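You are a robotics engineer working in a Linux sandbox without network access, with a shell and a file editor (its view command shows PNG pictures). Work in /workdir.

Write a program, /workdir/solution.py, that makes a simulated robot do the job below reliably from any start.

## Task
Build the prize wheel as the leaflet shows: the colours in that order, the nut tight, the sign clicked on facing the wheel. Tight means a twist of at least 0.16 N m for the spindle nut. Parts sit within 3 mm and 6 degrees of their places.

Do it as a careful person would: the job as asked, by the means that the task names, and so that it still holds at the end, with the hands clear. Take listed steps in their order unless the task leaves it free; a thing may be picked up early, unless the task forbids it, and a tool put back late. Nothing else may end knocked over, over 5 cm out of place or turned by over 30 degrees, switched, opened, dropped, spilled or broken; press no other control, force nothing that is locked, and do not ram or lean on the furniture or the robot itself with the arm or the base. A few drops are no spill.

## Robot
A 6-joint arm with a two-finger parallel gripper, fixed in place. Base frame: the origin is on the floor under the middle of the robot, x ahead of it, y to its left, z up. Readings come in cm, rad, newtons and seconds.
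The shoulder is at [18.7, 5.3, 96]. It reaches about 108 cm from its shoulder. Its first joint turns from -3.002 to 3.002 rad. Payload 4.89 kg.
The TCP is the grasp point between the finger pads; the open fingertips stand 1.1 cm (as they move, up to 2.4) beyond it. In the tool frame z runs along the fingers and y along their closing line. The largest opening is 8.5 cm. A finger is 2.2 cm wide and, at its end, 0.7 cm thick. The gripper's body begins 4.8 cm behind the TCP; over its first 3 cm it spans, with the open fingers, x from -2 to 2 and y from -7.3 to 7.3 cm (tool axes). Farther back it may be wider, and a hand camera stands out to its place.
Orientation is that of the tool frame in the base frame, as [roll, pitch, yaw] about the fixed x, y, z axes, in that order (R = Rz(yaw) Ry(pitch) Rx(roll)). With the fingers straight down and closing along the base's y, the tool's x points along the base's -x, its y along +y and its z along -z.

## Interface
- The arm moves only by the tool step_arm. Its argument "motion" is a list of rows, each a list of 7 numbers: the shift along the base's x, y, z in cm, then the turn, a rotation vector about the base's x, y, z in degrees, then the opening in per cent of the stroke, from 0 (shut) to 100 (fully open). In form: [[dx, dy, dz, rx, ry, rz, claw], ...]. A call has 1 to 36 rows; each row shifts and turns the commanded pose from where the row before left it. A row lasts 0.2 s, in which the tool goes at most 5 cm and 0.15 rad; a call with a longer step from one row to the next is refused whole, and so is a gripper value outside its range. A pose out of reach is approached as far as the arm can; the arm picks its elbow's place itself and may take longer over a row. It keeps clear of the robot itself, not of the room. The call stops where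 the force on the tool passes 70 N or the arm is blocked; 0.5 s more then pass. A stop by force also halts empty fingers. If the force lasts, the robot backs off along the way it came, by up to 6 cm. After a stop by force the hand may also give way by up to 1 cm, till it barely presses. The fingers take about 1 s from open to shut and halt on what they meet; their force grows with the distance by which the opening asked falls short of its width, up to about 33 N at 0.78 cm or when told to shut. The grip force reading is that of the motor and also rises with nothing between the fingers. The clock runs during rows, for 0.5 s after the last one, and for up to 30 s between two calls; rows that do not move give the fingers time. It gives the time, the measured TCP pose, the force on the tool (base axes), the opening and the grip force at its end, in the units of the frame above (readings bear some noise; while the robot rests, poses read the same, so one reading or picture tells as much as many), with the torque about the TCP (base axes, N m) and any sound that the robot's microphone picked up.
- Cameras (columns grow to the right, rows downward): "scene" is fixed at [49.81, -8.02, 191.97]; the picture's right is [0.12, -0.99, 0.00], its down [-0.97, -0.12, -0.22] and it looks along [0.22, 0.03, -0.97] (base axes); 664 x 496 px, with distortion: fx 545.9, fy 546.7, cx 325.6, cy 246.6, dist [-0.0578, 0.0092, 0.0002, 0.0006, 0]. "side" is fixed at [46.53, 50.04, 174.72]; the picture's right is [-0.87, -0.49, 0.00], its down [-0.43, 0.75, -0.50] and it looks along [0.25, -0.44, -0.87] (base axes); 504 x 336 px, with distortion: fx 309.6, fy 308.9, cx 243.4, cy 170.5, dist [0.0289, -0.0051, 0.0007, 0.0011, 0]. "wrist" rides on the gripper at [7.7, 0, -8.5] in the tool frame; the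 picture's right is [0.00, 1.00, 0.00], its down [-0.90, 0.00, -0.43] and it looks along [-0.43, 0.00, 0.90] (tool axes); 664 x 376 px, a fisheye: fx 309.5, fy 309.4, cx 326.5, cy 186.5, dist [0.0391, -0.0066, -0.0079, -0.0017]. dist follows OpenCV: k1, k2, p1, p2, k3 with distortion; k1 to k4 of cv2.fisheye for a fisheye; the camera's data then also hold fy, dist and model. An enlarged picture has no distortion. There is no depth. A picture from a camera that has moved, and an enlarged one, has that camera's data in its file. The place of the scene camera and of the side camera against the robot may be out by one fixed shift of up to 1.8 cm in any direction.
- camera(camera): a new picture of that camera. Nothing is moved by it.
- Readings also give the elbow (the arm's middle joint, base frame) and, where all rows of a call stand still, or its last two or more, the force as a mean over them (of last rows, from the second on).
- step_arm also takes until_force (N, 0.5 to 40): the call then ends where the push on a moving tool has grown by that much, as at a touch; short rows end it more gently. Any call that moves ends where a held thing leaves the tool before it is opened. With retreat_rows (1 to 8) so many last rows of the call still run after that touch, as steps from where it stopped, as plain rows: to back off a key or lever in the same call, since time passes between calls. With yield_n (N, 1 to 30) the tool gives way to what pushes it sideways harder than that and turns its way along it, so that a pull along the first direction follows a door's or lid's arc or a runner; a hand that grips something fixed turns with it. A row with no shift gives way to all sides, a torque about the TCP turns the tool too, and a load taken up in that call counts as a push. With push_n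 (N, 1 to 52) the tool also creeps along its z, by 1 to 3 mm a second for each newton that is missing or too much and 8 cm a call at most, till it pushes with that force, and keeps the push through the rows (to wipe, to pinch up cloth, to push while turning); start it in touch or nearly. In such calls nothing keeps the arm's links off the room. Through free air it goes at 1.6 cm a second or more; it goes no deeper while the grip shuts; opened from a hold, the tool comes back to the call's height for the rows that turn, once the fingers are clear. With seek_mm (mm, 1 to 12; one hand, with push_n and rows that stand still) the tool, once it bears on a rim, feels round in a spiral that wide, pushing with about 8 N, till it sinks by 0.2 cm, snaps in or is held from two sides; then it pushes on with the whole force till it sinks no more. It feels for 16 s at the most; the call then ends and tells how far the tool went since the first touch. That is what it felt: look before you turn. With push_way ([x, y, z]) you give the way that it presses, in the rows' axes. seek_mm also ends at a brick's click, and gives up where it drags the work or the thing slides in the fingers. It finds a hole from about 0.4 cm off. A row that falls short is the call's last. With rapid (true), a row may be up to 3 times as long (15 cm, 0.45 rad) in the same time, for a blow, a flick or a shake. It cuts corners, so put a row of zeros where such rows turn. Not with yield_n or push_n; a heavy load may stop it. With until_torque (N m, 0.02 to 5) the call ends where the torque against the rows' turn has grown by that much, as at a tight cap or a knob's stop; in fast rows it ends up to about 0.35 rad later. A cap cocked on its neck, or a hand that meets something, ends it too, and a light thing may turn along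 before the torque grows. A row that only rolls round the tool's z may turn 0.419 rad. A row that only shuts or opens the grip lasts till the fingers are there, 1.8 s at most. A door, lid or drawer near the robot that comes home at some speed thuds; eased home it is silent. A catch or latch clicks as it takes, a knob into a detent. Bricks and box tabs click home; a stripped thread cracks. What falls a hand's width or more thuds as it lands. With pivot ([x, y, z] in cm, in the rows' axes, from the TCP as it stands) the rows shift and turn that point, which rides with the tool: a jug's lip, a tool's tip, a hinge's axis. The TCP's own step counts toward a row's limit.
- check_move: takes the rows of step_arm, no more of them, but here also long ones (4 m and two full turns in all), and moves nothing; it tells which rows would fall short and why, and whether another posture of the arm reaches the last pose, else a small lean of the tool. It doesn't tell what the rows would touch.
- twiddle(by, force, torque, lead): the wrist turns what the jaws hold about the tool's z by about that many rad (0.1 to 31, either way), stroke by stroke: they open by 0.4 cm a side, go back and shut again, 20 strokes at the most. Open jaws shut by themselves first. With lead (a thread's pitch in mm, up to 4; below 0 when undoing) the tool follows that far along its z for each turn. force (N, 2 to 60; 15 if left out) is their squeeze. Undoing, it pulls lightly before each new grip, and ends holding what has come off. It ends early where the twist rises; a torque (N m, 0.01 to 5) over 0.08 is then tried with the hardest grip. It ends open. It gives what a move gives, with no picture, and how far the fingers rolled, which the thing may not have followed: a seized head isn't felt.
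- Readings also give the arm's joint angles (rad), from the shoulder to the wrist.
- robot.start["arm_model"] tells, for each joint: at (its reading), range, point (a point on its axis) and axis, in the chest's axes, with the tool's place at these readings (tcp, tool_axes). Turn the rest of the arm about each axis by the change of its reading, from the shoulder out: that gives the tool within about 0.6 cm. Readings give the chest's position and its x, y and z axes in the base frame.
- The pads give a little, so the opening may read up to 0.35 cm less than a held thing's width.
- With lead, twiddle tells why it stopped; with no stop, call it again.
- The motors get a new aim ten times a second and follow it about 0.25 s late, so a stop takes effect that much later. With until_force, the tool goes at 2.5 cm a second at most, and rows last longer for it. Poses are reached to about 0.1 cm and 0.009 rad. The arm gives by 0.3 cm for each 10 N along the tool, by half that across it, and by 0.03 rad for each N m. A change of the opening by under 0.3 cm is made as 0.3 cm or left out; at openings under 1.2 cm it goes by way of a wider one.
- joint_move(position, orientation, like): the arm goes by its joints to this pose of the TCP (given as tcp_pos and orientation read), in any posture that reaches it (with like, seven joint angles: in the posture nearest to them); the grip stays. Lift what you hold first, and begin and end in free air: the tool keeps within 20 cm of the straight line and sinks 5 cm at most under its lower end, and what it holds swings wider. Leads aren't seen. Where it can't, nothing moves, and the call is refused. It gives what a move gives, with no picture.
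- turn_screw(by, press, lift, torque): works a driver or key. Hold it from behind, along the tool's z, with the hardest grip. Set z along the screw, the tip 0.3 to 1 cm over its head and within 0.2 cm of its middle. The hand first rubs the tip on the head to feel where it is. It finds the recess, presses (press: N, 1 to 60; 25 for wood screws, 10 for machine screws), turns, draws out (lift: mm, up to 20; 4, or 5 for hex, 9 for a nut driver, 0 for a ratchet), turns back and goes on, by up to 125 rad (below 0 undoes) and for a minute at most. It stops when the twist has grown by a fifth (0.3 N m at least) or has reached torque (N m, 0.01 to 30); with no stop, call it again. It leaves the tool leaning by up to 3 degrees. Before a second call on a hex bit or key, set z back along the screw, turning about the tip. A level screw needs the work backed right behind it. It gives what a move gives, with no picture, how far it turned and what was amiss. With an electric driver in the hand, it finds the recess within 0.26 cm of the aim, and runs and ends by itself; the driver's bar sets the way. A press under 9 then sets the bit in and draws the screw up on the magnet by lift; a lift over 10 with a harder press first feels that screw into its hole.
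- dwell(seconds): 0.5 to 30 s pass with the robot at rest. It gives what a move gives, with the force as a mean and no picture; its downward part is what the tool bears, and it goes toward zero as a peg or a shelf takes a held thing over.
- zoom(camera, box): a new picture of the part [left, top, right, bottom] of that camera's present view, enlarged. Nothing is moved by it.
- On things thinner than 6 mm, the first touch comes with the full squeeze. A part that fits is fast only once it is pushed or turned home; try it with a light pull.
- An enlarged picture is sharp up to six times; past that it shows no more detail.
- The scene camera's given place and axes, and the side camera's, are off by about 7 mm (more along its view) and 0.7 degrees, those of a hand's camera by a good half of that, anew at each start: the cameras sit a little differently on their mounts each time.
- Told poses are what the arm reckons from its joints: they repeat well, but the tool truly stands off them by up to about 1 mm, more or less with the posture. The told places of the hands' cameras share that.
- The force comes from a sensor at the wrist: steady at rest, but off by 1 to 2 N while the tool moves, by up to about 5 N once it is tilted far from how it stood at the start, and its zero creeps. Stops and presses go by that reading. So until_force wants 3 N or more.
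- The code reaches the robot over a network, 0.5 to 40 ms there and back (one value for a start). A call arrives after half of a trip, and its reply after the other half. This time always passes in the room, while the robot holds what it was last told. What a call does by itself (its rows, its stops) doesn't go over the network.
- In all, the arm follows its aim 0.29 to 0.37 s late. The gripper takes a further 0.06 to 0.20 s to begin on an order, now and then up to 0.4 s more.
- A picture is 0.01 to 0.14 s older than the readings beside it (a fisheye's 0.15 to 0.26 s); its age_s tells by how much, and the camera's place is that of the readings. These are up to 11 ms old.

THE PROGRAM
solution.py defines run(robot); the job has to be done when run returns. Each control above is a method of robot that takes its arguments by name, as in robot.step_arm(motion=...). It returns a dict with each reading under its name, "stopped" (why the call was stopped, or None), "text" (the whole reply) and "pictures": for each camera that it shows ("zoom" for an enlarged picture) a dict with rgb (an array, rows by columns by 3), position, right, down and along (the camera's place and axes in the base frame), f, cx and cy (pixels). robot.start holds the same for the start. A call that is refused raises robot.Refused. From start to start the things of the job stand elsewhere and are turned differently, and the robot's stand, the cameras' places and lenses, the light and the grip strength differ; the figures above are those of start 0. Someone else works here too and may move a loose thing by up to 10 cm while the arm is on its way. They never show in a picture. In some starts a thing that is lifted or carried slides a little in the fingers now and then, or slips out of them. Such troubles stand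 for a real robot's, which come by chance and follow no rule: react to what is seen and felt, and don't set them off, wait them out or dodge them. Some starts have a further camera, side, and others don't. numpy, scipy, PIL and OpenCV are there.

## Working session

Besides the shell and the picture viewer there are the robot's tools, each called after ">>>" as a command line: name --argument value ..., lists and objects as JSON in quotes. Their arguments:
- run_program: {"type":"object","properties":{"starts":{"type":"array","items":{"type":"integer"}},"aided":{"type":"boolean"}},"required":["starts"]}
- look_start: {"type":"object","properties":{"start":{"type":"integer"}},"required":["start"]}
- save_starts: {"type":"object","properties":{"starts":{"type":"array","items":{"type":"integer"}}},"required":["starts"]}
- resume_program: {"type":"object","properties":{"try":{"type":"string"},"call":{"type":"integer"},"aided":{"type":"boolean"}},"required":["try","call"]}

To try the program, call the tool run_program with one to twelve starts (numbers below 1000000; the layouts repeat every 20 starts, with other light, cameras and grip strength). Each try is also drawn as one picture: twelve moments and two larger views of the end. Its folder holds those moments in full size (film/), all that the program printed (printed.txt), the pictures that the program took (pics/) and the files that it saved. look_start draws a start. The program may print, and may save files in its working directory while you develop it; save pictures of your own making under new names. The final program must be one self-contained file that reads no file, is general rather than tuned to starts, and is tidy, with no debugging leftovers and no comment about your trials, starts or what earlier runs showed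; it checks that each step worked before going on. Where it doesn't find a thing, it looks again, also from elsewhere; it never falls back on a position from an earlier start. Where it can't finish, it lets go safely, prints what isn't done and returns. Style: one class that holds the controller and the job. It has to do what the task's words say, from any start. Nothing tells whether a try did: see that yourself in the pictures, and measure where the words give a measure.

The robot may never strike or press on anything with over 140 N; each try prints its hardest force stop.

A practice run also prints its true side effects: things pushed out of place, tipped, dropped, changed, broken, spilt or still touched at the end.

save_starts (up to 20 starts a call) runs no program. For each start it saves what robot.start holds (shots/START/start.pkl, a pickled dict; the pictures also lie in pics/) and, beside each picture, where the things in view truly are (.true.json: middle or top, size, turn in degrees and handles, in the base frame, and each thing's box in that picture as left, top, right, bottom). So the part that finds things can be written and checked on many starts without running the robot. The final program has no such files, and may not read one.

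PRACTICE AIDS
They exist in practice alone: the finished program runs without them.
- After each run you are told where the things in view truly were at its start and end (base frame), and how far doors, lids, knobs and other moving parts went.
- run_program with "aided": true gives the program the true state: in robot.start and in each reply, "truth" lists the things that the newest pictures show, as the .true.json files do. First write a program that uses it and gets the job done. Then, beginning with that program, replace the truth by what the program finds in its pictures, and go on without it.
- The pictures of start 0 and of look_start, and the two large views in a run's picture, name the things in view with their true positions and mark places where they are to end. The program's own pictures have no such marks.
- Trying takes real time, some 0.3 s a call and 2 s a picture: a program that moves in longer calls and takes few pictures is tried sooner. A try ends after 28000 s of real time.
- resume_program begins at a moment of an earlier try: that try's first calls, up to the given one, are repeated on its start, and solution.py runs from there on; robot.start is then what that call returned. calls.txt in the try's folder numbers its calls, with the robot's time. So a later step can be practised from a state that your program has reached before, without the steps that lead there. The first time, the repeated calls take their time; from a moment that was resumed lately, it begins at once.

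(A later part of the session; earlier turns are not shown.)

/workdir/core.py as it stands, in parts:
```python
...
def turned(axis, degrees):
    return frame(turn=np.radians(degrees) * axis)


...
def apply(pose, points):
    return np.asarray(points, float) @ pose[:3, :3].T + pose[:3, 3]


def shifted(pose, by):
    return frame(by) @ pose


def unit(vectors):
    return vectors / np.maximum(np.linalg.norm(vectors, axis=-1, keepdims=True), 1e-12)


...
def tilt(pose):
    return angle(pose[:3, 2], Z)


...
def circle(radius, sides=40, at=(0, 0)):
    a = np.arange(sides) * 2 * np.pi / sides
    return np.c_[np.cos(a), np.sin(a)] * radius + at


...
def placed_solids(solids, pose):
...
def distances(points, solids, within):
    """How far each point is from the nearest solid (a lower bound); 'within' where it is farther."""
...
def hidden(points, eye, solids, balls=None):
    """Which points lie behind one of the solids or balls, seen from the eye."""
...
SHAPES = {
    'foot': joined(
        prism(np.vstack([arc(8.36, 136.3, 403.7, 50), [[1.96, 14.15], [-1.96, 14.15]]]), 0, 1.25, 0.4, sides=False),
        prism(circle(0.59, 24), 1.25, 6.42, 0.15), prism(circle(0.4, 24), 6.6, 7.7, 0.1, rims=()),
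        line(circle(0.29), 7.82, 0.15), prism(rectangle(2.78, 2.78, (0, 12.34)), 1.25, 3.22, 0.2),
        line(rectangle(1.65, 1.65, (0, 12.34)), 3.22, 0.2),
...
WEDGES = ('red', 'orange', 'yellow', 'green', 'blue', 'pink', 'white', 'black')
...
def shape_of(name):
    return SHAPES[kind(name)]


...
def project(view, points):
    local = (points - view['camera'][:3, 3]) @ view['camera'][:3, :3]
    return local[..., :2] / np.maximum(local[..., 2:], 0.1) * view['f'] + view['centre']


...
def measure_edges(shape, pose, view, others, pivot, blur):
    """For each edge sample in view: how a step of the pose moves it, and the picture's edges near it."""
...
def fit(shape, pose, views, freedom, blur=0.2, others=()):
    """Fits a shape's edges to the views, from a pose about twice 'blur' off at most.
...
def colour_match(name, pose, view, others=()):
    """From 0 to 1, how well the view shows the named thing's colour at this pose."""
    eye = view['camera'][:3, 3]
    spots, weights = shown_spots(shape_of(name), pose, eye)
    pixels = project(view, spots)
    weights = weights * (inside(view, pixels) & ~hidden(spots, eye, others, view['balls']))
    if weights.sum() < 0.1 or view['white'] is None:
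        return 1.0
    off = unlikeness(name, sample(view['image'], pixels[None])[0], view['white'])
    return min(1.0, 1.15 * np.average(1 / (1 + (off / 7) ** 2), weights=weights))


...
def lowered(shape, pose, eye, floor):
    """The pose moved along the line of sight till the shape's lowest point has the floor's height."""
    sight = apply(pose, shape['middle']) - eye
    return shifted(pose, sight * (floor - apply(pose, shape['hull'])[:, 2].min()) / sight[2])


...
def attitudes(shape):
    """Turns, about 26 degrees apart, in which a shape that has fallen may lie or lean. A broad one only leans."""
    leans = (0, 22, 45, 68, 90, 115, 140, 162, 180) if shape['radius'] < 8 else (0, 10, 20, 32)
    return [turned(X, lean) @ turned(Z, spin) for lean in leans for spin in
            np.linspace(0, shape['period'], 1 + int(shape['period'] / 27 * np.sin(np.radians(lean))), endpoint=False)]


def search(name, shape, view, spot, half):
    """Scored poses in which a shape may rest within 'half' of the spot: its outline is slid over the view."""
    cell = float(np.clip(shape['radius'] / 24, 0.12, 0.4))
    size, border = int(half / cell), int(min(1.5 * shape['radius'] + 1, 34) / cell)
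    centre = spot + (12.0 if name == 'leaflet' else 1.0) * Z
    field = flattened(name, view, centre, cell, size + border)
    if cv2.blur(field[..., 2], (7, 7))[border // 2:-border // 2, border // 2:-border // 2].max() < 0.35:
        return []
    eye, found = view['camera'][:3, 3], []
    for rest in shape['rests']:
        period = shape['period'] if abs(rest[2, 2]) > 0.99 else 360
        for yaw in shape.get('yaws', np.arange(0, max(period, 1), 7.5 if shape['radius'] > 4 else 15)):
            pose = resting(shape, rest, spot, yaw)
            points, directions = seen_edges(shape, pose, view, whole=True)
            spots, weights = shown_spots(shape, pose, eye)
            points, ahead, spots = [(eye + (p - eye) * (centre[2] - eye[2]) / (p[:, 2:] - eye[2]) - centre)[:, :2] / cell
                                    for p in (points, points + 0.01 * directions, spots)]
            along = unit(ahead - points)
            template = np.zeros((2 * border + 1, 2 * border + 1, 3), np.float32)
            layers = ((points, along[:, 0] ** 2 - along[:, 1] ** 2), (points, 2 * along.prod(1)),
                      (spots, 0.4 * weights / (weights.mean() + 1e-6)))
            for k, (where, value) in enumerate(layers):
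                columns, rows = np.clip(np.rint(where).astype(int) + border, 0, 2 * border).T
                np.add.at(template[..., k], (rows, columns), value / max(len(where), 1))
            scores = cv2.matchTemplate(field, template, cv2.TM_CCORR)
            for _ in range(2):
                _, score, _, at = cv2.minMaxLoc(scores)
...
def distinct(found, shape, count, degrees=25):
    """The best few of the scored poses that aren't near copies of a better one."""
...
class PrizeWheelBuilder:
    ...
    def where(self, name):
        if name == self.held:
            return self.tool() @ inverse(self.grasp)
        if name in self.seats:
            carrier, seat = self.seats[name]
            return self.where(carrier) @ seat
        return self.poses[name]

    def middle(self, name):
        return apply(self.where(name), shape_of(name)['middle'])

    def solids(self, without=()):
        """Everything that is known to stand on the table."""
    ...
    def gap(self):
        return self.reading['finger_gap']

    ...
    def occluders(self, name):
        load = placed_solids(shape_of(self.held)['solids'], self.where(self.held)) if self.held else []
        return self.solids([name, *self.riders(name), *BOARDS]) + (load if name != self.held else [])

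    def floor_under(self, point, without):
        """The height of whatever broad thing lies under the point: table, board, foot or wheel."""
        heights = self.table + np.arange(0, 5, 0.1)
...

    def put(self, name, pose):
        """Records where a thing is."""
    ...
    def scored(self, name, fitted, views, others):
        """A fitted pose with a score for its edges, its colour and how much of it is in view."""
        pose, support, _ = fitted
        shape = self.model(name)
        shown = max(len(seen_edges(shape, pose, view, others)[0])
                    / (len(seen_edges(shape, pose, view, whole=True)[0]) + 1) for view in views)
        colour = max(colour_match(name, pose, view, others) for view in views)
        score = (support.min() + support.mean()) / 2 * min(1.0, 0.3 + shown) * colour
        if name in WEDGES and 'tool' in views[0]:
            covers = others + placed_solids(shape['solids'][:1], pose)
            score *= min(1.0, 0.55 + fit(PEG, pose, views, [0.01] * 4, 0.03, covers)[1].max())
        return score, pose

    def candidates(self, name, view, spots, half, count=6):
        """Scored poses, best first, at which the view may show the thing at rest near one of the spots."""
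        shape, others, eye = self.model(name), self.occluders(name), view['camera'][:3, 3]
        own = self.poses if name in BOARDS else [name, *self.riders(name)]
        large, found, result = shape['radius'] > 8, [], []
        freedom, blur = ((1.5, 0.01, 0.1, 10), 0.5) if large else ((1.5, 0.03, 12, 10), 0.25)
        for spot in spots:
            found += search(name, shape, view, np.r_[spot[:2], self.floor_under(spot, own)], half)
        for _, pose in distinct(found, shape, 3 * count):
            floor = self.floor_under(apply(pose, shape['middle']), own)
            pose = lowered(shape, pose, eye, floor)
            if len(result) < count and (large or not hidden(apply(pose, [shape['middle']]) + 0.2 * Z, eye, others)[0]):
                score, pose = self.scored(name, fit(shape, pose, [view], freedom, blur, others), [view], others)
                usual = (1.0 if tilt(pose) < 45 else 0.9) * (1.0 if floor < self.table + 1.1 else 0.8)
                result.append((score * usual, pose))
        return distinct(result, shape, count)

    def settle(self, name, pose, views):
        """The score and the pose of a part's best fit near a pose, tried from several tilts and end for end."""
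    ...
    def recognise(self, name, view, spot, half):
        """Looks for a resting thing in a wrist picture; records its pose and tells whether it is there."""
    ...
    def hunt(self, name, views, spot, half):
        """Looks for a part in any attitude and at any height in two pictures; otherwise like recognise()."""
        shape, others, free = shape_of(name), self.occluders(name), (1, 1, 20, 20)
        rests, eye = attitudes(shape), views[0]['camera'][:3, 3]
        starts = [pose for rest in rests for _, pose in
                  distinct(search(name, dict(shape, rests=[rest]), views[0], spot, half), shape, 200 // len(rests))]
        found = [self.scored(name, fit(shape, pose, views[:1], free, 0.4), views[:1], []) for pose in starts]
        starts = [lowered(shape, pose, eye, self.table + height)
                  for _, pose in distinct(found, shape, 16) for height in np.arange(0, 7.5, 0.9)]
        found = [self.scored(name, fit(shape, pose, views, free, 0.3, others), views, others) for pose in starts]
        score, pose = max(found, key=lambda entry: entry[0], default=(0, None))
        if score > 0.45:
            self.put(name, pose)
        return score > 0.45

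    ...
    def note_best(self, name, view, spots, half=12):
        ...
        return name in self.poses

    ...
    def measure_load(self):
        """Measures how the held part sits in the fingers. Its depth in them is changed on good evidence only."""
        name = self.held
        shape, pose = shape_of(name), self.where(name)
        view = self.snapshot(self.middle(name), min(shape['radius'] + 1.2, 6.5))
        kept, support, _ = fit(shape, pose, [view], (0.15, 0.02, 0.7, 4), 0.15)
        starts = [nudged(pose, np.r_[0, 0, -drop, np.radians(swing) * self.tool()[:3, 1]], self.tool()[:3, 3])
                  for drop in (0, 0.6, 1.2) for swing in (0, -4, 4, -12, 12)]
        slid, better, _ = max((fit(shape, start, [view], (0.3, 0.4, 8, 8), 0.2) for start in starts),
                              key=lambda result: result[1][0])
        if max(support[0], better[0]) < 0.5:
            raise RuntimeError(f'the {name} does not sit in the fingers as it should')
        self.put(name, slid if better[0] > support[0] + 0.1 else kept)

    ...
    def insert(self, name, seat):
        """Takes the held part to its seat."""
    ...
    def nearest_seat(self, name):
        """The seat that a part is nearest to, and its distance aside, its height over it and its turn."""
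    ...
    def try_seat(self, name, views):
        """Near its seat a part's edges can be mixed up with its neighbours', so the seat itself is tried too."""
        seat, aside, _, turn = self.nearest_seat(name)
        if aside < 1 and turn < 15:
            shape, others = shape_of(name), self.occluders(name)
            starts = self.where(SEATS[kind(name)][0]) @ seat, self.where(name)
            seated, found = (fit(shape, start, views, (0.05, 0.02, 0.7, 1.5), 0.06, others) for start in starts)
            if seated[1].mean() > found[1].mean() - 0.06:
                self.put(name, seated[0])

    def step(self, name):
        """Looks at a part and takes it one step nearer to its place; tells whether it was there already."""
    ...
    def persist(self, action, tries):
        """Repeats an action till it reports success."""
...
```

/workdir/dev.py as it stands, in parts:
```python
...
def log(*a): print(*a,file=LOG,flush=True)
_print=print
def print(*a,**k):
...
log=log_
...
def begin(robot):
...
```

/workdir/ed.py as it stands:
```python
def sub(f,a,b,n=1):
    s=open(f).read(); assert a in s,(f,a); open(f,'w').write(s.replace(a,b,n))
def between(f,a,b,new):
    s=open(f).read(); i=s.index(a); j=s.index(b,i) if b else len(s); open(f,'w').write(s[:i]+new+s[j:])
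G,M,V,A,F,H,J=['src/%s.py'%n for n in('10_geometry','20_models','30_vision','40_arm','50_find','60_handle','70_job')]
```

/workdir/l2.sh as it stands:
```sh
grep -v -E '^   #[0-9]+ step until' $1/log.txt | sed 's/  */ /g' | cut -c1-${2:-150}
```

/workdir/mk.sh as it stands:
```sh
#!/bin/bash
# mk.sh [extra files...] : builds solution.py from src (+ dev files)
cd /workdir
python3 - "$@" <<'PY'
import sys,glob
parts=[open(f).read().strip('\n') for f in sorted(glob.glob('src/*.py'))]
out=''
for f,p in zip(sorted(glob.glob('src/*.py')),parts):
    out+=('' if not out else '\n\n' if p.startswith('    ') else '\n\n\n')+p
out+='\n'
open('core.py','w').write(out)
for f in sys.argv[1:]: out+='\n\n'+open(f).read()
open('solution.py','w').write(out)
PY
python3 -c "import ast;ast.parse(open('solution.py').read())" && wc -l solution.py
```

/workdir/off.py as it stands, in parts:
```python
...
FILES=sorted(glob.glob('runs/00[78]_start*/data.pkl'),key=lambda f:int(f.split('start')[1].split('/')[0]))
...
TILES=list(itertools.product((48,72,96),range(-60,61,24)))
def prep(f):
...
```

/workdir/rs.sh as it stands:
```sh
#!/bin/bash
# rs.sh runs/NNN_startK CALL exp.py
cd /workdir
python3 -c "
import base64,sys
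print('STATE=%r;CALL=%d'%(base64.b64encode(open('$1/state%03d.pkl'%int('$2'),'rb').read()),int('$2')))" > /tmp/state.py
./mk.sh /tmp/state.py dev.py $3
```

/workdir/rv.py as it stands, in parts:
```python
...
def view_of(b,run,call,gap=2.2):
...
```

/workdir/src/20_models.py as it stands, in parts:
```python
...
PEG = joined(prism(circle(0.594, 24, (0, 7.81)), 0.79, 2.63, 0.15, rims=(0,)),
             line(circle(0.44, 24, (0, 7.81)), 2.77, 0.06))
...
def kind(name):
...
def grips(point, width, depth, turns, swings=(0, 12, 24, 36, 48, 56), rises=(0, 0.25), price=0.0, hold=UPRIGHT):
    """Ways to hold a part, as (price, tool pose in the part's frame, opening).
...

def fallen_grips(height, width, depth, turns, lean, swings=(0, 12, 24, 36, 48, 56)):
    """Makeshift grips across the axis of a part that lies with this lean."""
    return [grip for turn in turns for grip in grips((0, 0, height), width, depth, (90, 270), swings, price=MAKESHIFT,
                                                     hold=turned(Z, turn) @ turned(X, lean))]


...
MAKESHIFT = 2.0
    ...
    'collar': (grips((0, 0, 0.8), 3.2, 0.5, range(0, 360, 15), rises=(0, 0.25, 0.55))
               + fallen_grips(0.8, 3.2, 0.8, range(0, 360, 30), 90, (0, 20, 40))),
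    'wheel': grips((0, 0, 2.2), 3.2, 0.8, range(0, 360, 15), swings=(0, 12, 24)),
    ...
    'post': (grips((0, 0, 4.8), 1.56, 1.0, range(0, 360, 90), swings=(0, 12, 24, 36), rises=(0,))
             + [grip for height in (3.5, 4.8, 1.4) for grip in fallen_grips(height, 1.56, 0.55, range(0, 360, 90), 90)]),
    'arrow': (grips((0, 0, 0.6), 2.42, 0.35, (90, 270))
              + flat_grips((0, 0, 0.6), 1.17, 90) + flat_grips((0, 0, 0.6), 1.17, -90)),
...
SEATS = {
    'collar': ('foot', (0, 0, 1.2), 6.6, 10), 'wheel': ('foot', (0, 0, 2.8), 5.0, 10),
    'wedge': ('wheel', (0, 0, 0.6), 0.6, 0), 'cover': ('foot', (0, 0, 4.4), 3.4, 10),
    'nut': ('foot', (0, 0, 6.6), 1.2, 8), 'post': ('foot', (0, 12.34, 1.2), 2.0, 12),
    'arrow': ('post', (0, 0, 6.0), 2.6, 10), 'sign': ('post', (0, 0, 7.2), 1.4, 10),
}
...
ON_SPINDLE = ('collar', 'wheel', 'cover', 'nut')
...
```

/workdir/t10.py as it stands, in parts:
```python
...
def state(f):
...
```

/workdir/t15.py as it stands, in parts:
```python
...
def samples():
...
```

```bash
cd /workdir && cat > t26.py <<'E'
from rv import *
import re
def even(shape,pose,view,others):
    pivot=apply(pose,shape['middle']); m=measure_edges(shape,pose,view,others,pivot,0.02)
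    if m is None: return 0,0
    jac,off,st,_,scale=m
    close=(np.sqrt(st)*np.exp(-0.5*(off/max(0.035*scale,1.0))**2)).max(1)
    n=unit(jac[:,:3]@view['camera'][:3,:2]); w=(n@circle(1,12)[:6].T)**8
    return close.mean(),((close@w+.5*2)/(w.sum(0)+2)).min()
rows=[]
for run in sorted(glob.glob('runs/03[2-5]_start*')):
    if not os.path.exists(run+'/pics'): continue
    sts=sorted(int(f[-7:-4]) for f in glob.glob(run+'/state???.pkl'))
    for l in open(run+'/log.txt'):
        m=re.search(r'#(\d+) located (cover|nut|collar) (\S+) \[[^\]]*\] err \[([^\]]*)\] tilt (\S+)/',l)
        if not m: continue
        n=int(m[1]); bad=np.linalg.norm(np.array(m[4].split(),float))>1; name=m[2]
        try:
            if bad:
                nx=[s for s in sts if s>=n]
                if not nx or nx[0]>n+3: continue
                b=state(run+'/state%03d.pkl'%nx[0])
            else:
                if n-4 not in sts: continue
                b=state(run+'/state%03d.pkl'%(n-4))
            vs=[view_of(b,run,n-2),view_of(b,run,n)]
        except Exception as e: continue
        sc,p=b.settle(name,b.where(name),vs); e=[even(shape_of(name),p,v,b.occluders(name)) for v in vs]
        rows.append((name,bad,round(sc,2),round(np.mean([x[1] for x in e]),2),round(tilt(p)),run[5:],n))
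for name in('cover','nut','collar'):
    print(name,'ghost',[r[2:5] for r in rows if r[0]==name and r[1]])
    print(name,'true',sorted([r[2:5] for r in rows if r[0]==name and not r[1]],key=lambda r:r[1])[:12])
E
time python3 t26.py
```

```text
cover ghost [(np.float64(0.73), np.float64(0.45), 91), (np.float64(0.69), np.float64(0.47), 92), (np.float64(0.68), np.float64(0.52), 88), (np.float64(0.63), np.float64(0.48), 92), (np.float64(0.59), np.float64(0.58), 92)]
cover true [(np.float64(0.78), np.float64(0.69), 11), (np.float64(0.88), np.float64(0.75), 90), (np.float64(0.84), np.float64(0.76), 0), (np.float64(0.84), np.float64(0.77), 0), (np.float64(0.86), np.float64(0.78), 12), (np.float64(0.87), np.float64(0.78), 0), (np.float64(0.86), np.float64(0.8), 11), (np.float64(0.9), np.float64(0.83), 1), (np.float64(0.9), np.float64(0.84), 0), (np.float64(0.91), np.float64(0.85), 14), (np.float64(0.9), np.float64(0.85), 0), (np.float64(0.92), np.float64(0.87), 0)]
nut ghost [(np.float64(0.62), np.float64(0.28), 87), (np.float64(0.67), np.float64(0.5), 89), (np.float64(0.8), np.float64(0.65), 88), (np.float64(0.69), np.float64(0.52), 82), (np.float64(0.62), np.float64(0.66), 89), (np.float64(0.75), np.float64(0.63), 89), (np.float64(0.61), np.float64(0.34), 89), (np.float64(0.52), np.float64(0.44), 88), (np.float64(0.57), np.float64(0.47), 89), (np.float64(0.76), np.float64(0.69), 89)]
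nut true [(np.float64(0.66), np.float64(0.61), 1), (np.float64(0.91), np.float64(0.86), 1), (np.float64(0.9), np.float64(0.87), 88), (np.float64(0.93), np.float64(0.88), 1), (np.float64(0.95), np.float64(0.9), 0), (np.float64(0.92), np.float64(0.9), 1), (np.float64(0.94), np.float64(0.9), 0), (np.float64(0.94), np.float64(0.9), 1), (np.float64(0.93), np.float64(0.9), 16), (np.float64(0.94), np.float64(0.9), 1), (np.float64(0.96), np.float64(0.91), 0), (np.float64(0.95), np.float64(0.91), 0)]
collar ghost []
collar true [(np.float64(0.8), np.float64(0.75), 5), (np.float64(0.8), np.float64(0.76), 6), (np.float64(0.82), np.float64(0.76), 5), (np.float64(0.85), np.float64(0.79), 5), (np.float64(0.83), np.float64(0.79), 3), (np.float64(0.88), np.float64(0.8), 4), (np.float64(0.84), np.float64(0.81), 4), (np.float64(0.9), np.float64(0.81), 3), (np.float64(0.84), np.float64(0.81), 1), (np.float64(0.88), np.float64(0.82), 4), (np.float64(0.85), np.float64(0.83), 4), (np.float64(0.91), np.float64(0.87), 1)]
real	0m25.395s
user	0m25.047s
sys	0m0.168s
```

```bash
cd /workdir && cat > /tmp/e.py <<'E'
import sys; sys.path.insert(0,'/workdir')
from ed import *
sub(F,'''            score *= min(1.0, 0.55 + fit(PEG, pose, views, [0.01] * 4, 0.03, covers)[1].max())
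        return score, pose
''','''            score *= min(1.0, 0.55 + fit(PEG, pose, views, [0.01] * 4, 0.03, covers)[1].max())
        if name in ON_SPINDLE and 60 < tilt(pose) < 120:
            # On its side a round part shows little but straight edges, as many other things do.
            score **= 2
        sunk = apply(pose, shape['hull'])[:, 2].min() < self.table - 0.5
        buried = shape['radius'] < 8 and distances(apply(pose, [shape['middle']]), others, 1)[0] < -0.7
        return score * (0.5 if sunk or buried else 1.0), pose
''')
between(F,"        for _, pose in distinct(found, shape, 3 * count):","        return distinct(result","""        for rest in shape['rests']:
            enough = len(result) + count
            for _, pose in distinct([entry for entry in found if abs(tilt(entry[1]) - tilt(rest)) < 1], shape, 3 * count):
                floor = self.floor_under(apply(pose, shape['middle']), own)
                pose = lowered(shape, pose, eye, floor)
                if len(result) < enough and (large or not hidden(apply(pose, [shape['middle']]) + 0.2 * Z, eye, others)[0]):
                    score, pose = self.scored(name, fit(shape, pose, [view], freedom, blur, others), [view], others)
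                    usual = (1.0 if tilt(pose) < 45 else 0.9) * (1.0 if floor < self.table + 1.1 else 0.8)
                    result.append((score * usual, pose))
""")
sub(J,'''        seat, aside, _, turn = self.nearest_seat(name)
        if aside < 1 and turn < 15:
            shape, others = shape_of(name), self.occluders(name)
            starts = self.where(SEATS[kind(name)][0]) @ seat, self.where(name)
''','''        carrier, shape = SEATS[kind(name)][0], shape_of(name)
        seat, aside, above, turn = self.nearest_seat(name)
        if carrier == 'foot' and 0.2 < aside < 0.6 and abs(above) < 0.25 and turn < 5:
            # A part that is down on the spindle or in the socket shows where the foot is.
            off = self.middle(name) - apply(self.where('foot') @ seat, shape['middle'])
            self.put('foot', shifted(self.where('foot'), off * [1, 1, 0]))
        if aside < 1 and turn < 15:
            starts, others = (self.where(carrier) @ seat, self.where(name)), self.occluders(name)
''')
sub(M,'''def fallen_grips(height, width, depth, turns, lean, swings=(0, 12, 24, 36, 48, 56)):
    """Makeshift grips across the axis of a part that lies with this lean."""
    return [grip for turn in turns for grip in grips((0, 0, height), width, depth, (90, 270), swings, price=MAKESHIFT,
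                                                     hold=turned(Z, turn) @ turned(X, lean))]
''','''def fallen_grips(height, width, depth, turns, lean, **options):
    """Makeshift grips across the axis of a part that lies with this lean."""
    return [grip for turn in turns for grip in grips((0, 0, height), width, depth, (90, 270), price=MAKESHIFT,
                                                     hold=turned(Z, turn) @ turned(X, lean), **options)]
''')
s=open(M).read().replace("90, (0, 20, 40))","90, swings=(0, 20, 40))")
s=s.replace("+ [grip for height in (3.5, 4.8, 1.4) for grip in fallen_grips(height, 1.56, 0.55, range(0, 360, 90), 90)]),",
"+ [grip for height in (3.5, 4.8, 1.4)\n                for grip in fallen_grips(height, 1.56, 0.55, range(0, 360, 90), 90, rises=(0, 0.25, 0.8))]),")
open(M,'w').write(s)
sub(H,"if max(support[0], better[0]) < 0.5:","if max(support[0], better[0]) < 0.5 or abs(self.gap() - self.width) > 0.5:")
E
python3 /tmp/e.py && grep -n "fallen_grips" src/20_models.py && ./mk.sh dev.py && python3 sv.py && cat r16.sh t16.py | head -40; cat t6.py | head -40
```

```text
147:def fallen_grips(height, width, depth, turns, lean, **options):
162:               + fallen_grips(0.8, 3.2, 0.8, range(0, 360, 30), 90, swings=(0, 20, 40))),
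168:              + fallen_grips(1.0, 5.0, 0.8, range(0, 360, 30), 90, swings=(0, 20, 40))
169:              + fallen_grips(1.0, 5.0, 0.6, range(0, 180, 30), 180)),
172:            + fallen_grips(0.95, 2.71, 0.7, range(15, 360, 30), 90, swings=(0, 20, 40))
173:            + fallen_grips(0.95, 2.71, 0.35, range(15, 180, 30), 180)),
176:                for grip in fallen_grips(height, 1.56, 0.55, range(0, 360, 90), 90, rises=(0, 0.25, 0.8))]),
1714 solution.py
0.56 [ 67.55 -13.72  75.92] 6.341294262554822
0.38 [ 65.74 -48.    77.42] 83.29698826595087
0.37 [45.03 39.78 75.93] 13.6091412344288
0.35 [63.11 33.46 77.93] 13.029276622623355
0.32 [58.3  31.47 77.93] 19.414499921807128
0.30 [59.26 21.47 77.92] 9.816497404247357
0.29 [68.81 22.61 77.93] 24.114299805344764
0.29 [70.46 27.62 77.93] 24.104165887511485
0.27 [65.92 55.91 77.42] 85.70980392276395
0.27 [ 65.86 -55.11  77.42] 85.45187548624087
rm -f v/bad*; export OMP_NUM_THREADS=1 OPENBLAS_NUM_THREADS=1; python3 t16.py 0 $@ > /tmp/o0 & python3 t16.py 1 $@ > /tmp/o1; wait; sort -n /tmp/o0 /tmp/o1 | sed 's/start//' | paste - - -
from t15 import *
k=int(sys.argv[1])
for i,(run,b,n,vs,spot,t) in enumerate(samples()):
    if i%2!=k or i in(18,) or (len(sys.argv)>2 and str(i) not in sys.argv[2:]): continue
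    if i==29: spot=np.r_[t['centre'][:2],spot[2]]
    t0=time.time(); ok=b.hunt(n,vs[:2],spot,12); p=b.where(n) if ok else None; sc=b.settle(n,p,vs[:2])[0] if ok else 0
    e=apply(p,shape_of(n)['middle'])-t['centre'] if p is not None else np.ones(3)*99
    ok=np.linalg.norm(e)<.6 and min(abs(tilt(p)-t['tilt']),abs(180-tilt(p)-t['tilt']) if n=='arrow' else 99)<8
    print(i,run,n,t['tilt'],'%.2f'%sc,'OK' if ok else ('BAD',e.round(1),round(tilt(p)) if p is not None else 0),'%.0fs'%(time.time()-t0),flush=True)
    if not ok: cv2.imwrite('v/bad%02d.jpg'%i,np.hstack([draw(b,n,p,v) for v in vs[:2]]))
from off import *
np.set_printoptions(precision=2,suppress=True,linewidth=200)
for f in FILES[int(sys.argv[1])::2]:
    d,tr,b,sv=prep(f); t0=time.time(); out=[]
    for n in (*WEDGES,'sign','arrow','post','collar','cover','nut'):
        c=b.candidates(n,sv,TILES,12,10) if n!='post' else b.candidates(n,sv,[apply(b.poses['wheel board'],POST_HOLDER)[:2]],2); sh=shape_of(n)
        dist=[np.linalg.norm(apply(p,sh['middle'])-tr[n]['centre']) for s,p in c]
        wrong=max([s for (s,p),e in zip(c,dist) if e>3],default=0)
        if dist[0]>.8 or c[0][0]-wrong<.2 or c[0][0]<.7: out.append('%s %.2f/%.2f e%.1f'%(n,c[0][0],wrong,dist[0]))
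        b.poses[n]=c[0][1]
    print(f[5:17],'  %.0fs'%(time.time()-t0),', '.join(out)); t0=time.time(); out=[]
    for n in tr:
        if n not in d: continue
        ok=b.recognise(n,d[n][0],b.middle(n),2.5); P=b.poses[n]
        sc,Q=b.settle(n,P,d[n])
        e=np.linalg.norm(b.middle(n)-tr[n]['centre']); m=mismatch(shape_of(n),P,Q)
        if not ok or e>.4 or abs(tilt(Q)-tr[n]['tilt'])>2.5 or m[1]>8 or sc<shape_of(n).get('sure',.6)+.05: out.append('%s %s e%.2f t%.0f/%.0f/%d m%.2f,%.0f s%.2f'%(n,ok,e,tilt(P),tilt(Q),tr[n]['tilt'],*m,sc))
    print('     wrist %.0fs'%(time.time()-t0),', '.join(out))
```

```bash
cd /workdir && cat > /tmp/e.py <<'E'
import sys; sys.path.insert(0,'/workdir')
from ed import *
sub(F,"sunk = apply(pose, shape['hull'])","sunk = len(views) > 1 and apply(pose, shape['hull'])")
E
python3 /tmp/e.py; ./mk.sh dev.py && python3 sv.py | head -3; export OMP_NUM_THREADS=1 OPENBLAS_NUM_THREADS=1; (timeout 560 python3 t6.py 0 > /tmp/o0 2>&1 & timeout 560 python3 t6.py 1 > /tmp/o1 2>&1; wait); cat /tmp/o0 /tmp/o1 | cut -c1-220
```

```text
1714 solution.py
0.74 [45.03 39.78 75.93] 13.6091412344288
0.56 [ 67.55 -13.72  75.92] 6.341294262554822
0.38 [ 65.74 -48.    77.42] 83.29698826595087
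007_start0/d   33s white 0.83/0.53 e0.8
     wrist 6s 
008_start4/d   37s white 0.78/0.53 e0.8, sign 0.72/0.49 e0.8, post 0.81/0.62 e0.2
     wrist 6s sign True e0.07 t128/128/127 m0.14,1 s0.42
008_start12/   35s blue 0.88/0.09 e1.1
     wrist 7s 
008_start16/   34s sign 0.68/0.38 e0.1
     wrist 6s arrow True e0.29 t9/21/20 m0.27,18 s0.88
008_start18/   33s white 0.69/0.54 e0.3
     wrist 6s post True e0.44 t4/0/0 m0.41,4 s0.80, arrow True e0.10 t3/3/0 m0.06,5 s0.88
008_start1/d   34s sign 0.68/0.43 e0.3
     wrist 6s arrow True e0.20 t3/4/0 m0.15,6 s0.85
008_start9/d   33s 
     wrist 6s cover True e0.38 t5/12/12 m0.30,13 s0.90
008_start13/   35s arrow 0.96/0.49 e1.0, nut 0.63/0.52 e0.3
     wrist 6s arrow True e0.81 t6/3/0 m0.76,6 s0.83
008_start17/   41s yellow 0.84/0.40 e0.8
     wrist 7s arrow True e0.04 t3/3/0 m0.12,6 s0.88
```

```bash
cd /workdir && cat > t27.py <<'E'
from off import *
np.set_printoptions(precision=2,suppress=True,linewidth=200)
f=[f for f in FILES if 'start4/' in f][0]; d,tr,b,sv=prep(f)
n='sign'; b.poses[n]=b.candidates(n,sv,TILES,12,10)[0][1]; b.recognise(n,d[n][0],b.middle(n),2.5); sc,Q=b.settle(n,b.poses[n],d[n])
print(sc,apply(Q,SHAPES[n]['hull'])[:,2].min(),b.table,distances(apply(Q,[SHAPES[n]['middle']]),b.occluders(n),1),tr[n])
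f=[f for f in FILES if 'start13/' in f][0]; d,tr,b,sv=prep(f)
for n in (*WEDGES,'sign','arrow','collar','cover'): b.note_best(n,sv,TILES)
for s,p in b.candidates('nut',sv,TILES,12,10): print('%.2f'%s,apply(p,SHAPES['nut']['middle']),tilt(p))
print(tr['nut'])
E
python3 t27.py
```

```text
0.4205842989922751 74.10854815166533 75.0 [1.] {'name': 'prize wheel sign', 'centre': [66.0, 43.8, 76.3], 'size': [7.0, 2.5, 6.0], 'yaw': -179.0, 'tilt': 127, 'foot_top_z': [73.4, 79.1]}
0.63 [53.63 34.31 76.35] 87.89711427137401
0.60 [53.8  34.55 75.75] 23.55128431639409
0.52 [ 72.47 -19.68  76.65] 23.33130891444272
0.48 [ 72.23 -16.27  76.65] 6.578438187100188
0.45 [ 41.4  -18.46  75.75] 12.820212971963961
0.44 [42.25  6.06 75.75] 24.737721281022658
0.40 [73.34 66.12 75.75] 34.26788871235747
0.36 [39.25  1.71 76.36] 78.22593758664271
0.34 [ 38.89 -10.46  75.75] 24.186959101591995
0.32 [ 36.77 -12.07  75.75] 22.007438274932635
{'name': 'spindle nut', 'centre': [53.9, 34.3, 76.3], 'size': [2.8, 2.8, 1.5], 'yaw': -96.0, 'tilt': 90, 'foot_top_z': [74.5, 78.1]}
```

```bash
cd /workdir && cat > /tmp/e.py <<'E'
import sys; sys.path.insert(0,'/workdir')
from ed import *
between(F,"        sunk = len(views)","    def candidates","""        middle = apply(pose, [shape['middle']])
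        buried = shape['radius'] < 8 and (middle[0, 2] < self.table + 0.2 or distances(middle, others, 1)[0] < -0.7)
        return score * (0.5 if buried else 1.0), pose

""")
E
python3 /tmp/e.py; ./mk.sh dev.py && python3 t27.py | head -1; bash r16.sh
```

```text
1714 solution.py
0.8411685979845502 74.10854815166533 75.0 [1.] {'name': 'prize wheel sign', 'centre': [66.0, 43.8, 76.3], 'size': [7.0, 2.5, 6.0], 'yaw': -179.0, 'tilt': 127, 'foot_top_z': [73.4, 79.1]}
0 16 pink 20 0.80 OK 25s	1 16 black 42 0.71 OK 25s	2 16 orange 0 0.80 OK 26s
3 16 cover 180 0.76 ('BAD', array([-0.1, -0.3,  0.2]), 161) 9s	4 16 green 12 0.77 OK 26s	5 16 post 90 0.85 OK 15s
6 16 nut 0 0.88 OK 8s	7 16 arrow 180 0.77 OK 21s	8 17 orange 17 0.74 OK 26s
9 17 sign 95 0.87 OK 18s	10 17 pink 9 0.79 OK 24s	11 17 nut 0 0.85 OK 9s
12 17 yellow 10 0.83 OK 25s	13 17 green 4 0.84 OK 24s	14 17 black 0 0.77 OK 25s
15 17 arrow 0 0.86 OK 18s	16 18 green 0 0.80 OK 22s	17 18 black 44 0.80 OK 24s
19 18 cover 180 0.78 OK 8s	20 18 orange 8 0.86 OK 23s	21 18 pink 0 0.85 OK 24s
22 18 arrow 0 0.84 OK 18s	23 18 sign 103 0.77 OK 17s	24 19 black 60 0.01 ('BAD', array([ 9., -3., -1.]), 64) 26s
25 19 green 0 0.75 OK 23s	26 19 blue 0 0.84 OK 26s	27 19 cover 0 0.86 OK 8s
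28 19 sign 103 0.83 OK 20s	29 19 yellow 140 0.89 OK 24s	30 19 pink 0 0.82 OK 26s
31 19 arrow 0 0.84 OK 21s	32 19 nut 0 0.84 OK 10s	33 19 orange 90 0.52 ('BAD', array([ 8.8, -1.7,  3.7]), 68) 27s
```

```bash
cd /workdir && python3 mont.py v/m.jpg 1 0.7 v/bad24.jpg v/bad33.jpg 2>/dev/null; ls v/m.jpg v/bad*; cat mont.py | head -20
```

```text
v/bad03.jpg
v/bad24.jpg
v/bad33.jpg
v/m.jpg
import sys, cv2, numpy as np
def mont(files, out, cols=2, scale=1.0):
    ims=[cv2.imread(f) if isinstance(f,str) else f for f in files]
    ims=[cv2.resize(i,None,fx=scale,fy=scale,interpolation=cv2.INTER_AREA if scale<1 else cv2.INTER_CUBIC) for i in ims]
    h=max(i.shape[0] for i in ims); w=max(i.shape[1] for i in ims)
    rows=(len(ims)+cols-1)//cols
    M=np.zeros((rows*h,cols*w,3),np.uint8)
    for k,i in enumerate(ims):
        M[k//cols*h:k//cols*h+i.shape[0],k%cols*w:k%cols*w+i.shape[1]]=i
    cv2.imwrite(out,M)
if __name__=='__main__':
    mont(sys.argv[4:],sys.argv[1],int(sys.argv[2]),float(sys.argv[3]))
```

View /workdir/v/m.jpg

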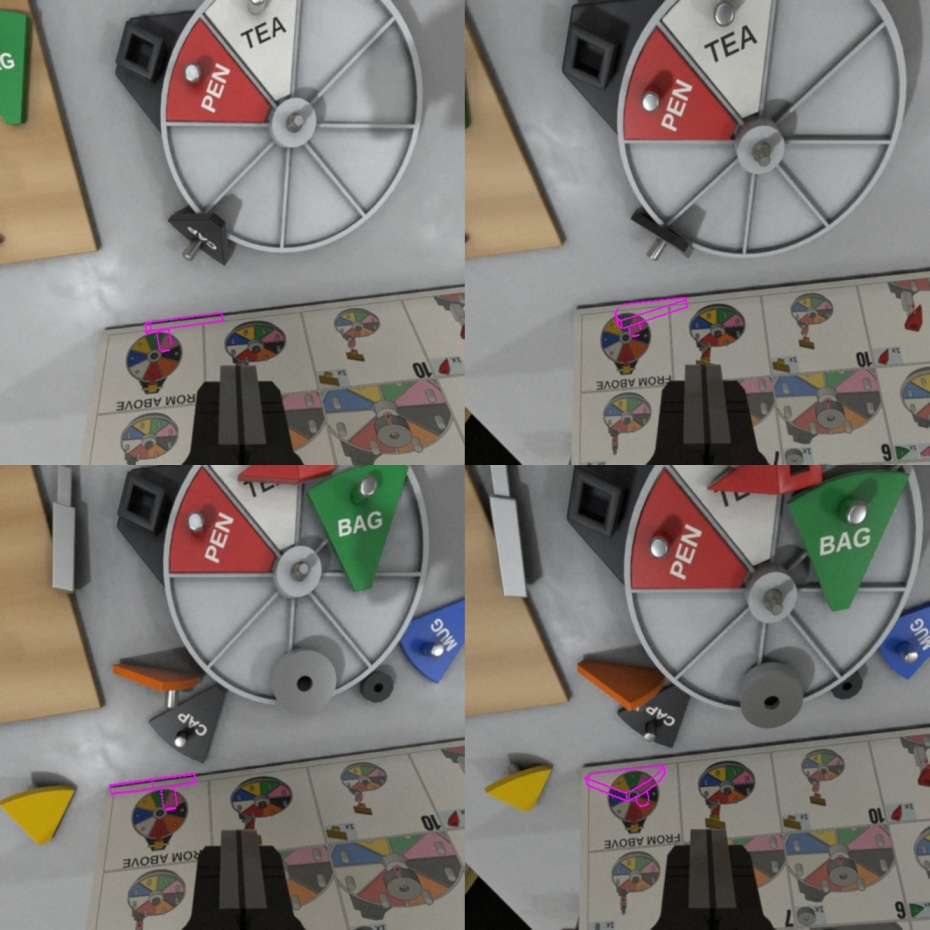

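```bash
cd /workdir && cat > /tmp/e.py <<'E'
import sys; sys.path.insert(0,'/workdir')
from ed import *
sub(F,"""        found = [self.scored(name, fit(shape, pose, views[:1], free, 0.4), views[:1], []) for pose in starts]
""","""        leaflet = self.solids(set(self.poses) - {'leaflet'})
        found = [self.scored(name, fit(shape, pose, views[:1], free, 0.4, leaflet), views[:1], leaflet) for pose in starts]
""")
E
python3 /tmp/e.py; ./mk.sh dev.py; bash r16.sh 24 33 3 1 17
```

```text
1715 solution.py
1 16 black 42 0.71 OK 25s	3 16 cover 180 0.76 ('BAD', array([-0.1, -0.3,  0.2]), 161) 8s	17 18 black 44 0.80 OK 22s
24 19 black 60 0.52 ('BAD', array([ 7.7, -6.6,  1.8]), 67) 26s	33 19 orange 90 0.52 ('BAD', array([ 9.1, -1.5,  3.1]), 67) 22s	
```

```bash
cd /workdir && cat > t28.py <<'E'
from t15 import *
for i,(run,b,n,vs,spot,t) in enumerate(samples()):
    if i not in(24,33): continue
    views=vs[:2]; name=n; half=12
    shape, others, free = shape_of(name), b.occluders(name), (1, 1, 20, 20)
    rests, eye = attitudes(shape), views[0]['camera'][:3, 3]
    starts = [pose for rest in rests for _, pose in distinct(search(name, dict(shape, rests=[rest]), views[0], spot, half), shape, 200 // len(rests))]
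    leaflet = b.solids(set(b.poses) - {'leaflet'})
    found = [b.scored(name, fit(shape, pose, views[:1], free, 0.4, leaflet), views[:1], leaflet) for pose in starts]
    tp=project(views[0],np.array(t['centre'])); print(n,t,len(rests),len(starts),sum(np.linalg.norm(project(views[0],apply(p,shape['middle']))-tp)<40 for p in starts),'leaflet' in b.poses)
    for s,p in distinct(found,shape,16): print('%.2f'%s,apply(p,shape['middle']),'%.0f'%tilt(p),'%.0f'%np.linalg.norm(project(views[0],apply(p,shape['middle']))-tp))
E
python3 t28.py
```

```text
black {'name': 'black prize wedge', 'centre': [85.2, -14.0, 78.9], 'size': [6.9, 7.6, 2.8], 'yaw': -136.0, 'tilt': 60, 'foot_top_z': [74.8, 83.1]} 71 142 13 True
0.87 [ 93.19 -19.18  79.96] 67 148
0.85 [92.9  -3.29 80.87] 66 217
0.83 [ 92.57 -17.    81.52] 66 137
0.82 [ 92.94 -16.31  80.67] 66 132
0.81 [93.67 -3.52 78.95] 67 207
0.81 [93.49  1.9  79.47] 67 282
0.77 [ 92.66 -20.68  81.22] 67 165
0.74 [92.16  1.   82.6 ] 66 288
0.63 [93.9  -7.98 81.  ] 63 174
0.63 [ 93.84 -10.23  80.02] 61 150
0.63 [91.22 -8.26 79.98] 113 136
0.61 [ 86.01 -13.56  80.5 ] 66 20
0.59 [91.33 -8.09 79.75] 113 138
0.59 [ 83.81 -15.08  76.89] 80 32
0.58 [ 92.05 -11.01  82.98] 63 140
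0.57 [ 73.02 -13.5   80.28] 97 242
orange {'name': 'orange prize wedge', 'centre': [84.1, -18.8, 77.0], 'size': [6.9, 7.6, 2.8], 'yaw': 74.0, 'tilt': 90, 'foot_top_z': [72.3, 81.6]} 71 142 46 True
0.79 [ 92.76 -20.3   81.3 ] 67 155
0.73 [ 93.06 -20.59  80.47] 68 154
0.73 [ 84.14 -19.02  76.24] 90 1
0.65 [ 93.94 -12.84  81.24] 62 194
0.65 [ 83.84 -15.29  83.47] 81 43
0.60 [ 82.78 -17.2   77.74] 94 30
0.59 [ 81.74 -17.53  80.31] 98 36
0.57 [ 82.07 -17.52  78.26] 98 35
0.57 [ 83.23 -18.22  81.97] 82 11
0.53 [ 84.19 -18.41  78.03] 89 5
0.53 [ 82.92 -17.41  75.73] 110 32
0.52 [ 83.25 -16.3   84.26] 82 18
0.50 [ 91.82 -19.07  84.41] 67 162
0.48 [ 83.23 -17.66  83.65] 84 6
0.42 [ 84.52 -16.44  81.25] 91 32
0.41 [ 83.47 -16.86  84.71] 74 10
```

```bash
cd /workdir && cat > /tmp/e.py <<'E'
import sys; sys.path.insert(0,'/workdir')
from ed import *
sub(V,"""    if weights.sum() < 0.1 or view['white'] is None:
        return 1.0
""","""    if view['white'] is None:
        return 1.0
    if weights.sum() < 0.1:
        return 0.6
""")
sub(F,"""        colour = max(colour_match(name, pose, view, others) for view in views)
""","""        riders = placed_solids(shape['solids'][len(shape_of(name)['solids']):], pose)
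        colour = max(colour_match(name, pose, view, [*others, *riders]) for view in views)
""")
sub(F,"""        leaflet = self.solids(set(self.poses) - {'leaflet'})
        found = [self.scored(name, fit(shape, pose, views[:1], free, 0.4, leaflet), views[:1], leaflet) for pose in starts]
""","""        found = [self.scored(name, fit(shape, pose, views[:1], free, 0.4), views[:1], []) for pose in starts]
""")
E
python3 /tmp/e.py; ./mk.sh dev.py; bash r16.sh 24 33 3 1 17 29; grep -H "located foot" runs/03[2-5]*/log.txt | awk '$2!="#29"' | cut -c1-130 | head; grep -n "step \(red\|green\|cover\|post\|sign\|wheel\)" runs/032_start20/log.txt; ls e0.py e22.py; cat e22.py
```

```text
1717 solution.py
1 16 black 42 0.71 OK 24s	3 16 cover 180 0.76 ('BAD', array([-0.1, -0.3,  0.2]), 161) 8s	17 18 black 44 0.80 OK 21s
24 19 black 60 0.00 ('BAD', array([99., 99., 99.]), 0) 24s	29 19 yellow 140 0.89 OK 20s	33 19 orange 90 0.00 ('BAD', array([99., 99., 99.]), 0) 24s
runs/032_start34/log.txt:  #28 located foot 0.54 [74.9  8.3 78.9] err [-0.01 -0.15 -0.05] tilt 0.1/0 
runs/033_start42/log.txt:  #81 located foot 0.69 [65.2 13.8 78.9] err [-0.02 -0.12  0.  ] tilt 0.3/0 
runs/033_start45/log.txt:  #28 located foot 0.66 [71.  -4.8 78.9] err [-0.01 -0.   -0.04] tilt 0.1/0 
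runs/035_start45/log.txt:  #28 located foot 0.64 [71.  -4.8 78.9] err [-0.02  0.01 -0.04] tilt 0.0/0 
12:#62 step wheel t=137
18:#79 step wheel t=169
21:#83 step red t=174
27:#100 step red t=205
65:#173 step green t=331
71:#190 step green t=367
115:#285 step cover t=581
122:#303 step cover t=620
138:#332 step post t=839
149:#354 step post t=904
156:#371 step post t=929
169:#396 step sign t=974
174:#412 step sign t=1009
179:#428 step sign t=1042
187:#448 step sign t=1082
e0.py
e22.py
def run(robot):
    b=begin(robot); b.unsure=True
    name=[n for n in ['collar','wheel',*b.order,'cover','nut','post','arrow','sign'] if n not in b.seats][0]
    _print(name,b.persist(lambda:b.step(name),8))
```

```bash
cd /workdir && cat > e23.py <<'E'
def run(robot):
    b=begin(robot)
    b.poses['foot']=shifted(b.poses['foot']@turned(Z,12),[4,-5,0])
    names=[n for n in ['collar','wheel',*b.order,'cover','nut','post','arrow','sign'] if n not in b.seats]
    if names[0] in b.poses and b.nearest_seat(names[0])[1]<8: pass
    name=names[0]
    _print(name,b.persist(lambda:b.step(name),6))
E
./rs.sh runs/032_start20 173 e23.py
```

```text
1729 solution.py
```

>>> resume_program --try "032_start20" --call 173 --aided true

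```text
start 20: the program ran to its end; ended at 449 s after 51 calls; force stops 0; side effects: none; picture: runs/036_start20/film.png
truly, at the start (base frame, cm): prize wheel foot middle [79.9, -1.4, 78.9], turned -88.0 degrees; bearing collar middle [59.4, 31.1, 76.3], turned -130.0 degrees; spinning wheel middle [78.3, 24.7, 77.4], turned -90.0 degrees; red prize wedge middle [75.0, -41.0, 77.3], turned -96.0 degrees; white prize wedge middle [86.4, -23.0, 77.1], turned -59.0 degrees; blue prize wedge middle [65.2, -36.2, 77.3], turned -90.0 degrees; yellow prize wedge middle [85.2, -44.1, 77.3], turned -90.0 degrees; green prize wedge middle [72.0, -54.7, 76.4], turned -111.0 degrees; pink prize wedge middle [85.2, -36.2, 77.3], turned -90.0 degrees; black prize wedge middle [75.1, -24.5, 77.3], turned -148.0 degrees; orange prize wedge middle [65.2, -28.3, 77.3], turned -90.0 degrees; hub cover middle [75.5, 47.1, 76.0], turned 43.0 degrees; pointer post middle [67.0, 16.4, 80.2], turned -90.0 degrees; pointer arrow middle [68.7, -15.5, 75.6], turned 98.0 degrees; spindle nut middle [61.1, 4.3, 75.7], turned -71.0 degrees; prize wheel sign middle [99.3, 35.2, 76.0], turned 123.0 degrees
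truly, at the end (base frame, cm): prize wheel foot middle [79.9, -1.4, 78.9], turned -88.0 degrees; bearing collar middle [77.0, -1.5, 77.0], turned -172.0 degrees; spinning wheel middle [77.0, -1.4, 79.3], turned -84.0 degrees; red prize wedge middle [82.7, -0.9, 79.8], turned -84.0 degrees; white prize wedge middle [81.4, -5.1, 79.8], turned -129.0 degrees; blue prize wedge middle [77.5, -7.2, 79.8], turned -174.0 degrees; yellow prize wedge middle [73.4, -5.8, 79.8], turned 141.0 degrees; green prize wedge middle [71.4, -2.0, 79.8], turned 96.0 degrees; pink prize wedge middle [85.2, -36.2, 77.3], turned -90.0 degrees; black prize wedge middle [75.1, -24.5, 77.3], turned -148.0 degrees; orange prize wedge middle [65.2, -28.3, 77.3], turned -90.0 degrees; hub cover middle [75.5, 47.1, 76.0], turned 43.0 degrees; pointer post middle [67.0, 16.4, 80.2], turned -90.0 degrees; pointer arrow middle [68.7, -15.5, 75.6], turned 98.0 degrees; spindle nut middle [61.1, 4.3, 75.7], turned -71.0 degrees; prize wheel sign middle [99.3, 35.2, 76.0], turned 123.0 degrees
Setback: the wheel was not where it had been.
green True
```

```bash
cd /workdir && bash l2.sh runs/036_start20; ./rs.sh runs/032_start20 354 e23.py; sed -n '/^#332/,/^#396/p' runs/032_start20/log.txt | cut -c1-140 | head -24
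```

```text
#173 step green t=331
 #177 located green 0.81 [ 71.9 -54.8 76.3] err [-0.07 -0.07 -0.07] tilt 1.4/0 
 #185 load green [0.7 0.9] moved [ 0.02 0.01 -0.02] [-0.6 0.7 -0.6] err [ 0.03 -0.06 0.1 ] tilt 1.3/4
 #186 track wheel False [0.09] moved [0. 0. 0.] [0. 0. 0.] err [ 3.99 -5. -0.08] tilt 1.0/1
 #194 recognise foot False [83.77 -5.61 78.77] 2.5 err [ 3.87 -4.21 -0.13] tilt 0.0/0
 #196 recognise foot True [83.77 -5.61 78.77] 12 err [-0.1 0.37 -0.13] tilt 0.1/0
 #198 located foot 0.43 [79.8 -1.1 78.8] err [-0.08 0.3 -0.12] tilt 0.1/0 
*** Setback: the wheel was not where it had been.
#199 step green t=386
 #203 hunt green True err [-0.05 -0.06 -0.11] tilt 0.8/0 18s
 #207 located green 0.84 [66.8 31.7 77.1] err [-0.05 -0. -0.17] tilt 0.1/0 
 #215 load green [0.54 0.87] moved [ 0.04 -0.07 0.01] [ 0.2 0. -0.1] err [ 0.03 -0.04 -0.21] tilt 1.0/1
 #216 track wheel True [0.85] moved [ 0.06 -0.02 0.03] [-0.4 0. -2.3] err [-0.01 -0.02 -0.05] tilt 0.8/1
 #218 pushed green True short -0.08
#220 step green t=442
 #224 located green 0.75 [71.4 -2. 79.7] err [ 0. -0.03 -0.14] tilt 0.6/0 aside 0.03 above -0.06 turn 0.8
 #224 track wheel True [0.68 0.67] moved [-0.06 0.01 -0.01] [-0.6 -0.5 -0. ] err [-0.08 -0.09 -0.06] tilt 0.1/0
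 seat green [0.81 0.81] before [ 0.07 -0.01 0.77] after [ 0.07 -0. 0.69]
1729 solution.py
#332 step post t=839
  #336 located post 0.73 [67.  16.4 80.1] err [-0.03 -0.02 -0.08] tilt 0.5/0 
  #344 load post [0.61 0.93] moved [-0.14 -0.06 -0.  ] [ 0.6 -0.8 -0.4] err [-0.21 -0.01  0.09] tilt 1.0/1
  #345 track foot True [0.68] moved [0.01 0.01 0.  ] [ 0.   0.  -1.5] err [-0.03  0.15 -0.13] tilt 0.1/0
   #347 step until_force=5 p [89.45 -0.55 84.51] f [-0.7  0.7  0.8] gap 1.6 | stopped in row 6: force
   #348 step until_force=12 p [89.46 -0.55 84.51] f [-0.3  0.5  1.3] gap 1.6 | stopped in row 6: force
   #349 step push_n=12 seek_mm=3 p [89.4  -0.96 82.51] f [-0.6  0.1  1.2] gap 1.6 | the tool went since the first touch: [-0.04, -0.41, -1.9
   #350 step until_force=12 p [89.4  -0.96 82.51] f [-0.7  0.5  0.3] gap 1.6 | stopped in row 6: force
   #351 step push_n=12 seek_mm=3 p [89.24 -1.13 82.52] f [0.3 1.5 1.6] gap 1.6 | the tool went since the first touch: [-0.17, -0.16, -0.02] 
   #352 step push_n=12 seek_mm=3 p [88.99 -0.98 82.51] f [ 3.  -2.1  8.6] gap 1.6 | the tool went since the first touch: [-0.23, 0.12, 0.01]
  #352 pushed post True short 0.16
#354 step post t=904
  #358 located post 0.84 [89.3 -1.1 80.4] err [-0.11  0.   -0.14] tilt 1.3/0 aside 0.57 above -0.04 turn 3.0
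  seat post [0.27 0.85] before [ 0.57 -0.04  3.  ] after [ 0.57 -0.04  3.  ]
  #366 load post [0.54 0.91] moved [ 0.15  0.05 -0.02] [-0.  -1.   0.4] err [ 0.04 -0.05 -0.13] tilt 1.1/2
  #367 track foot True [0.78] moved [ 0.03 -0.01  0.  ] [ 0.   0.  -2.7] err [ 0.    0.   -0.13] tilt 0.1/0
   #369 step until_force=5 p [89.25 -1.07 82.34] f [-0.7  0.1  0.6] gap 1.6 | stopped in row 13: force
  #369 pushed post True short -0.06
#371 step post t=929
  #375 located post 0.84 [89.3 -1.1 80.4] err [ 0.    0.04 -0.09] tilt 0.7/0 aside 0.06 above 0.01 turn 0.9
  seat post [0.84 0.85] before [0.06 0.01 0.87] after [0.04 0.01 0.64]
#375 step arrow t=934
  #379 located arrow 0.88 [ 68.7 -15.5  75.5] err [-0.04 -0.02 -0.07] tilt 1.5/0 
  #387 load arrow [0.89 0.93] moved [-0.03 -0.    0.02] [ 0.4 -0.1  0. ] err [-0.01 -0.02 -0.13] tilt 0.6/1
```

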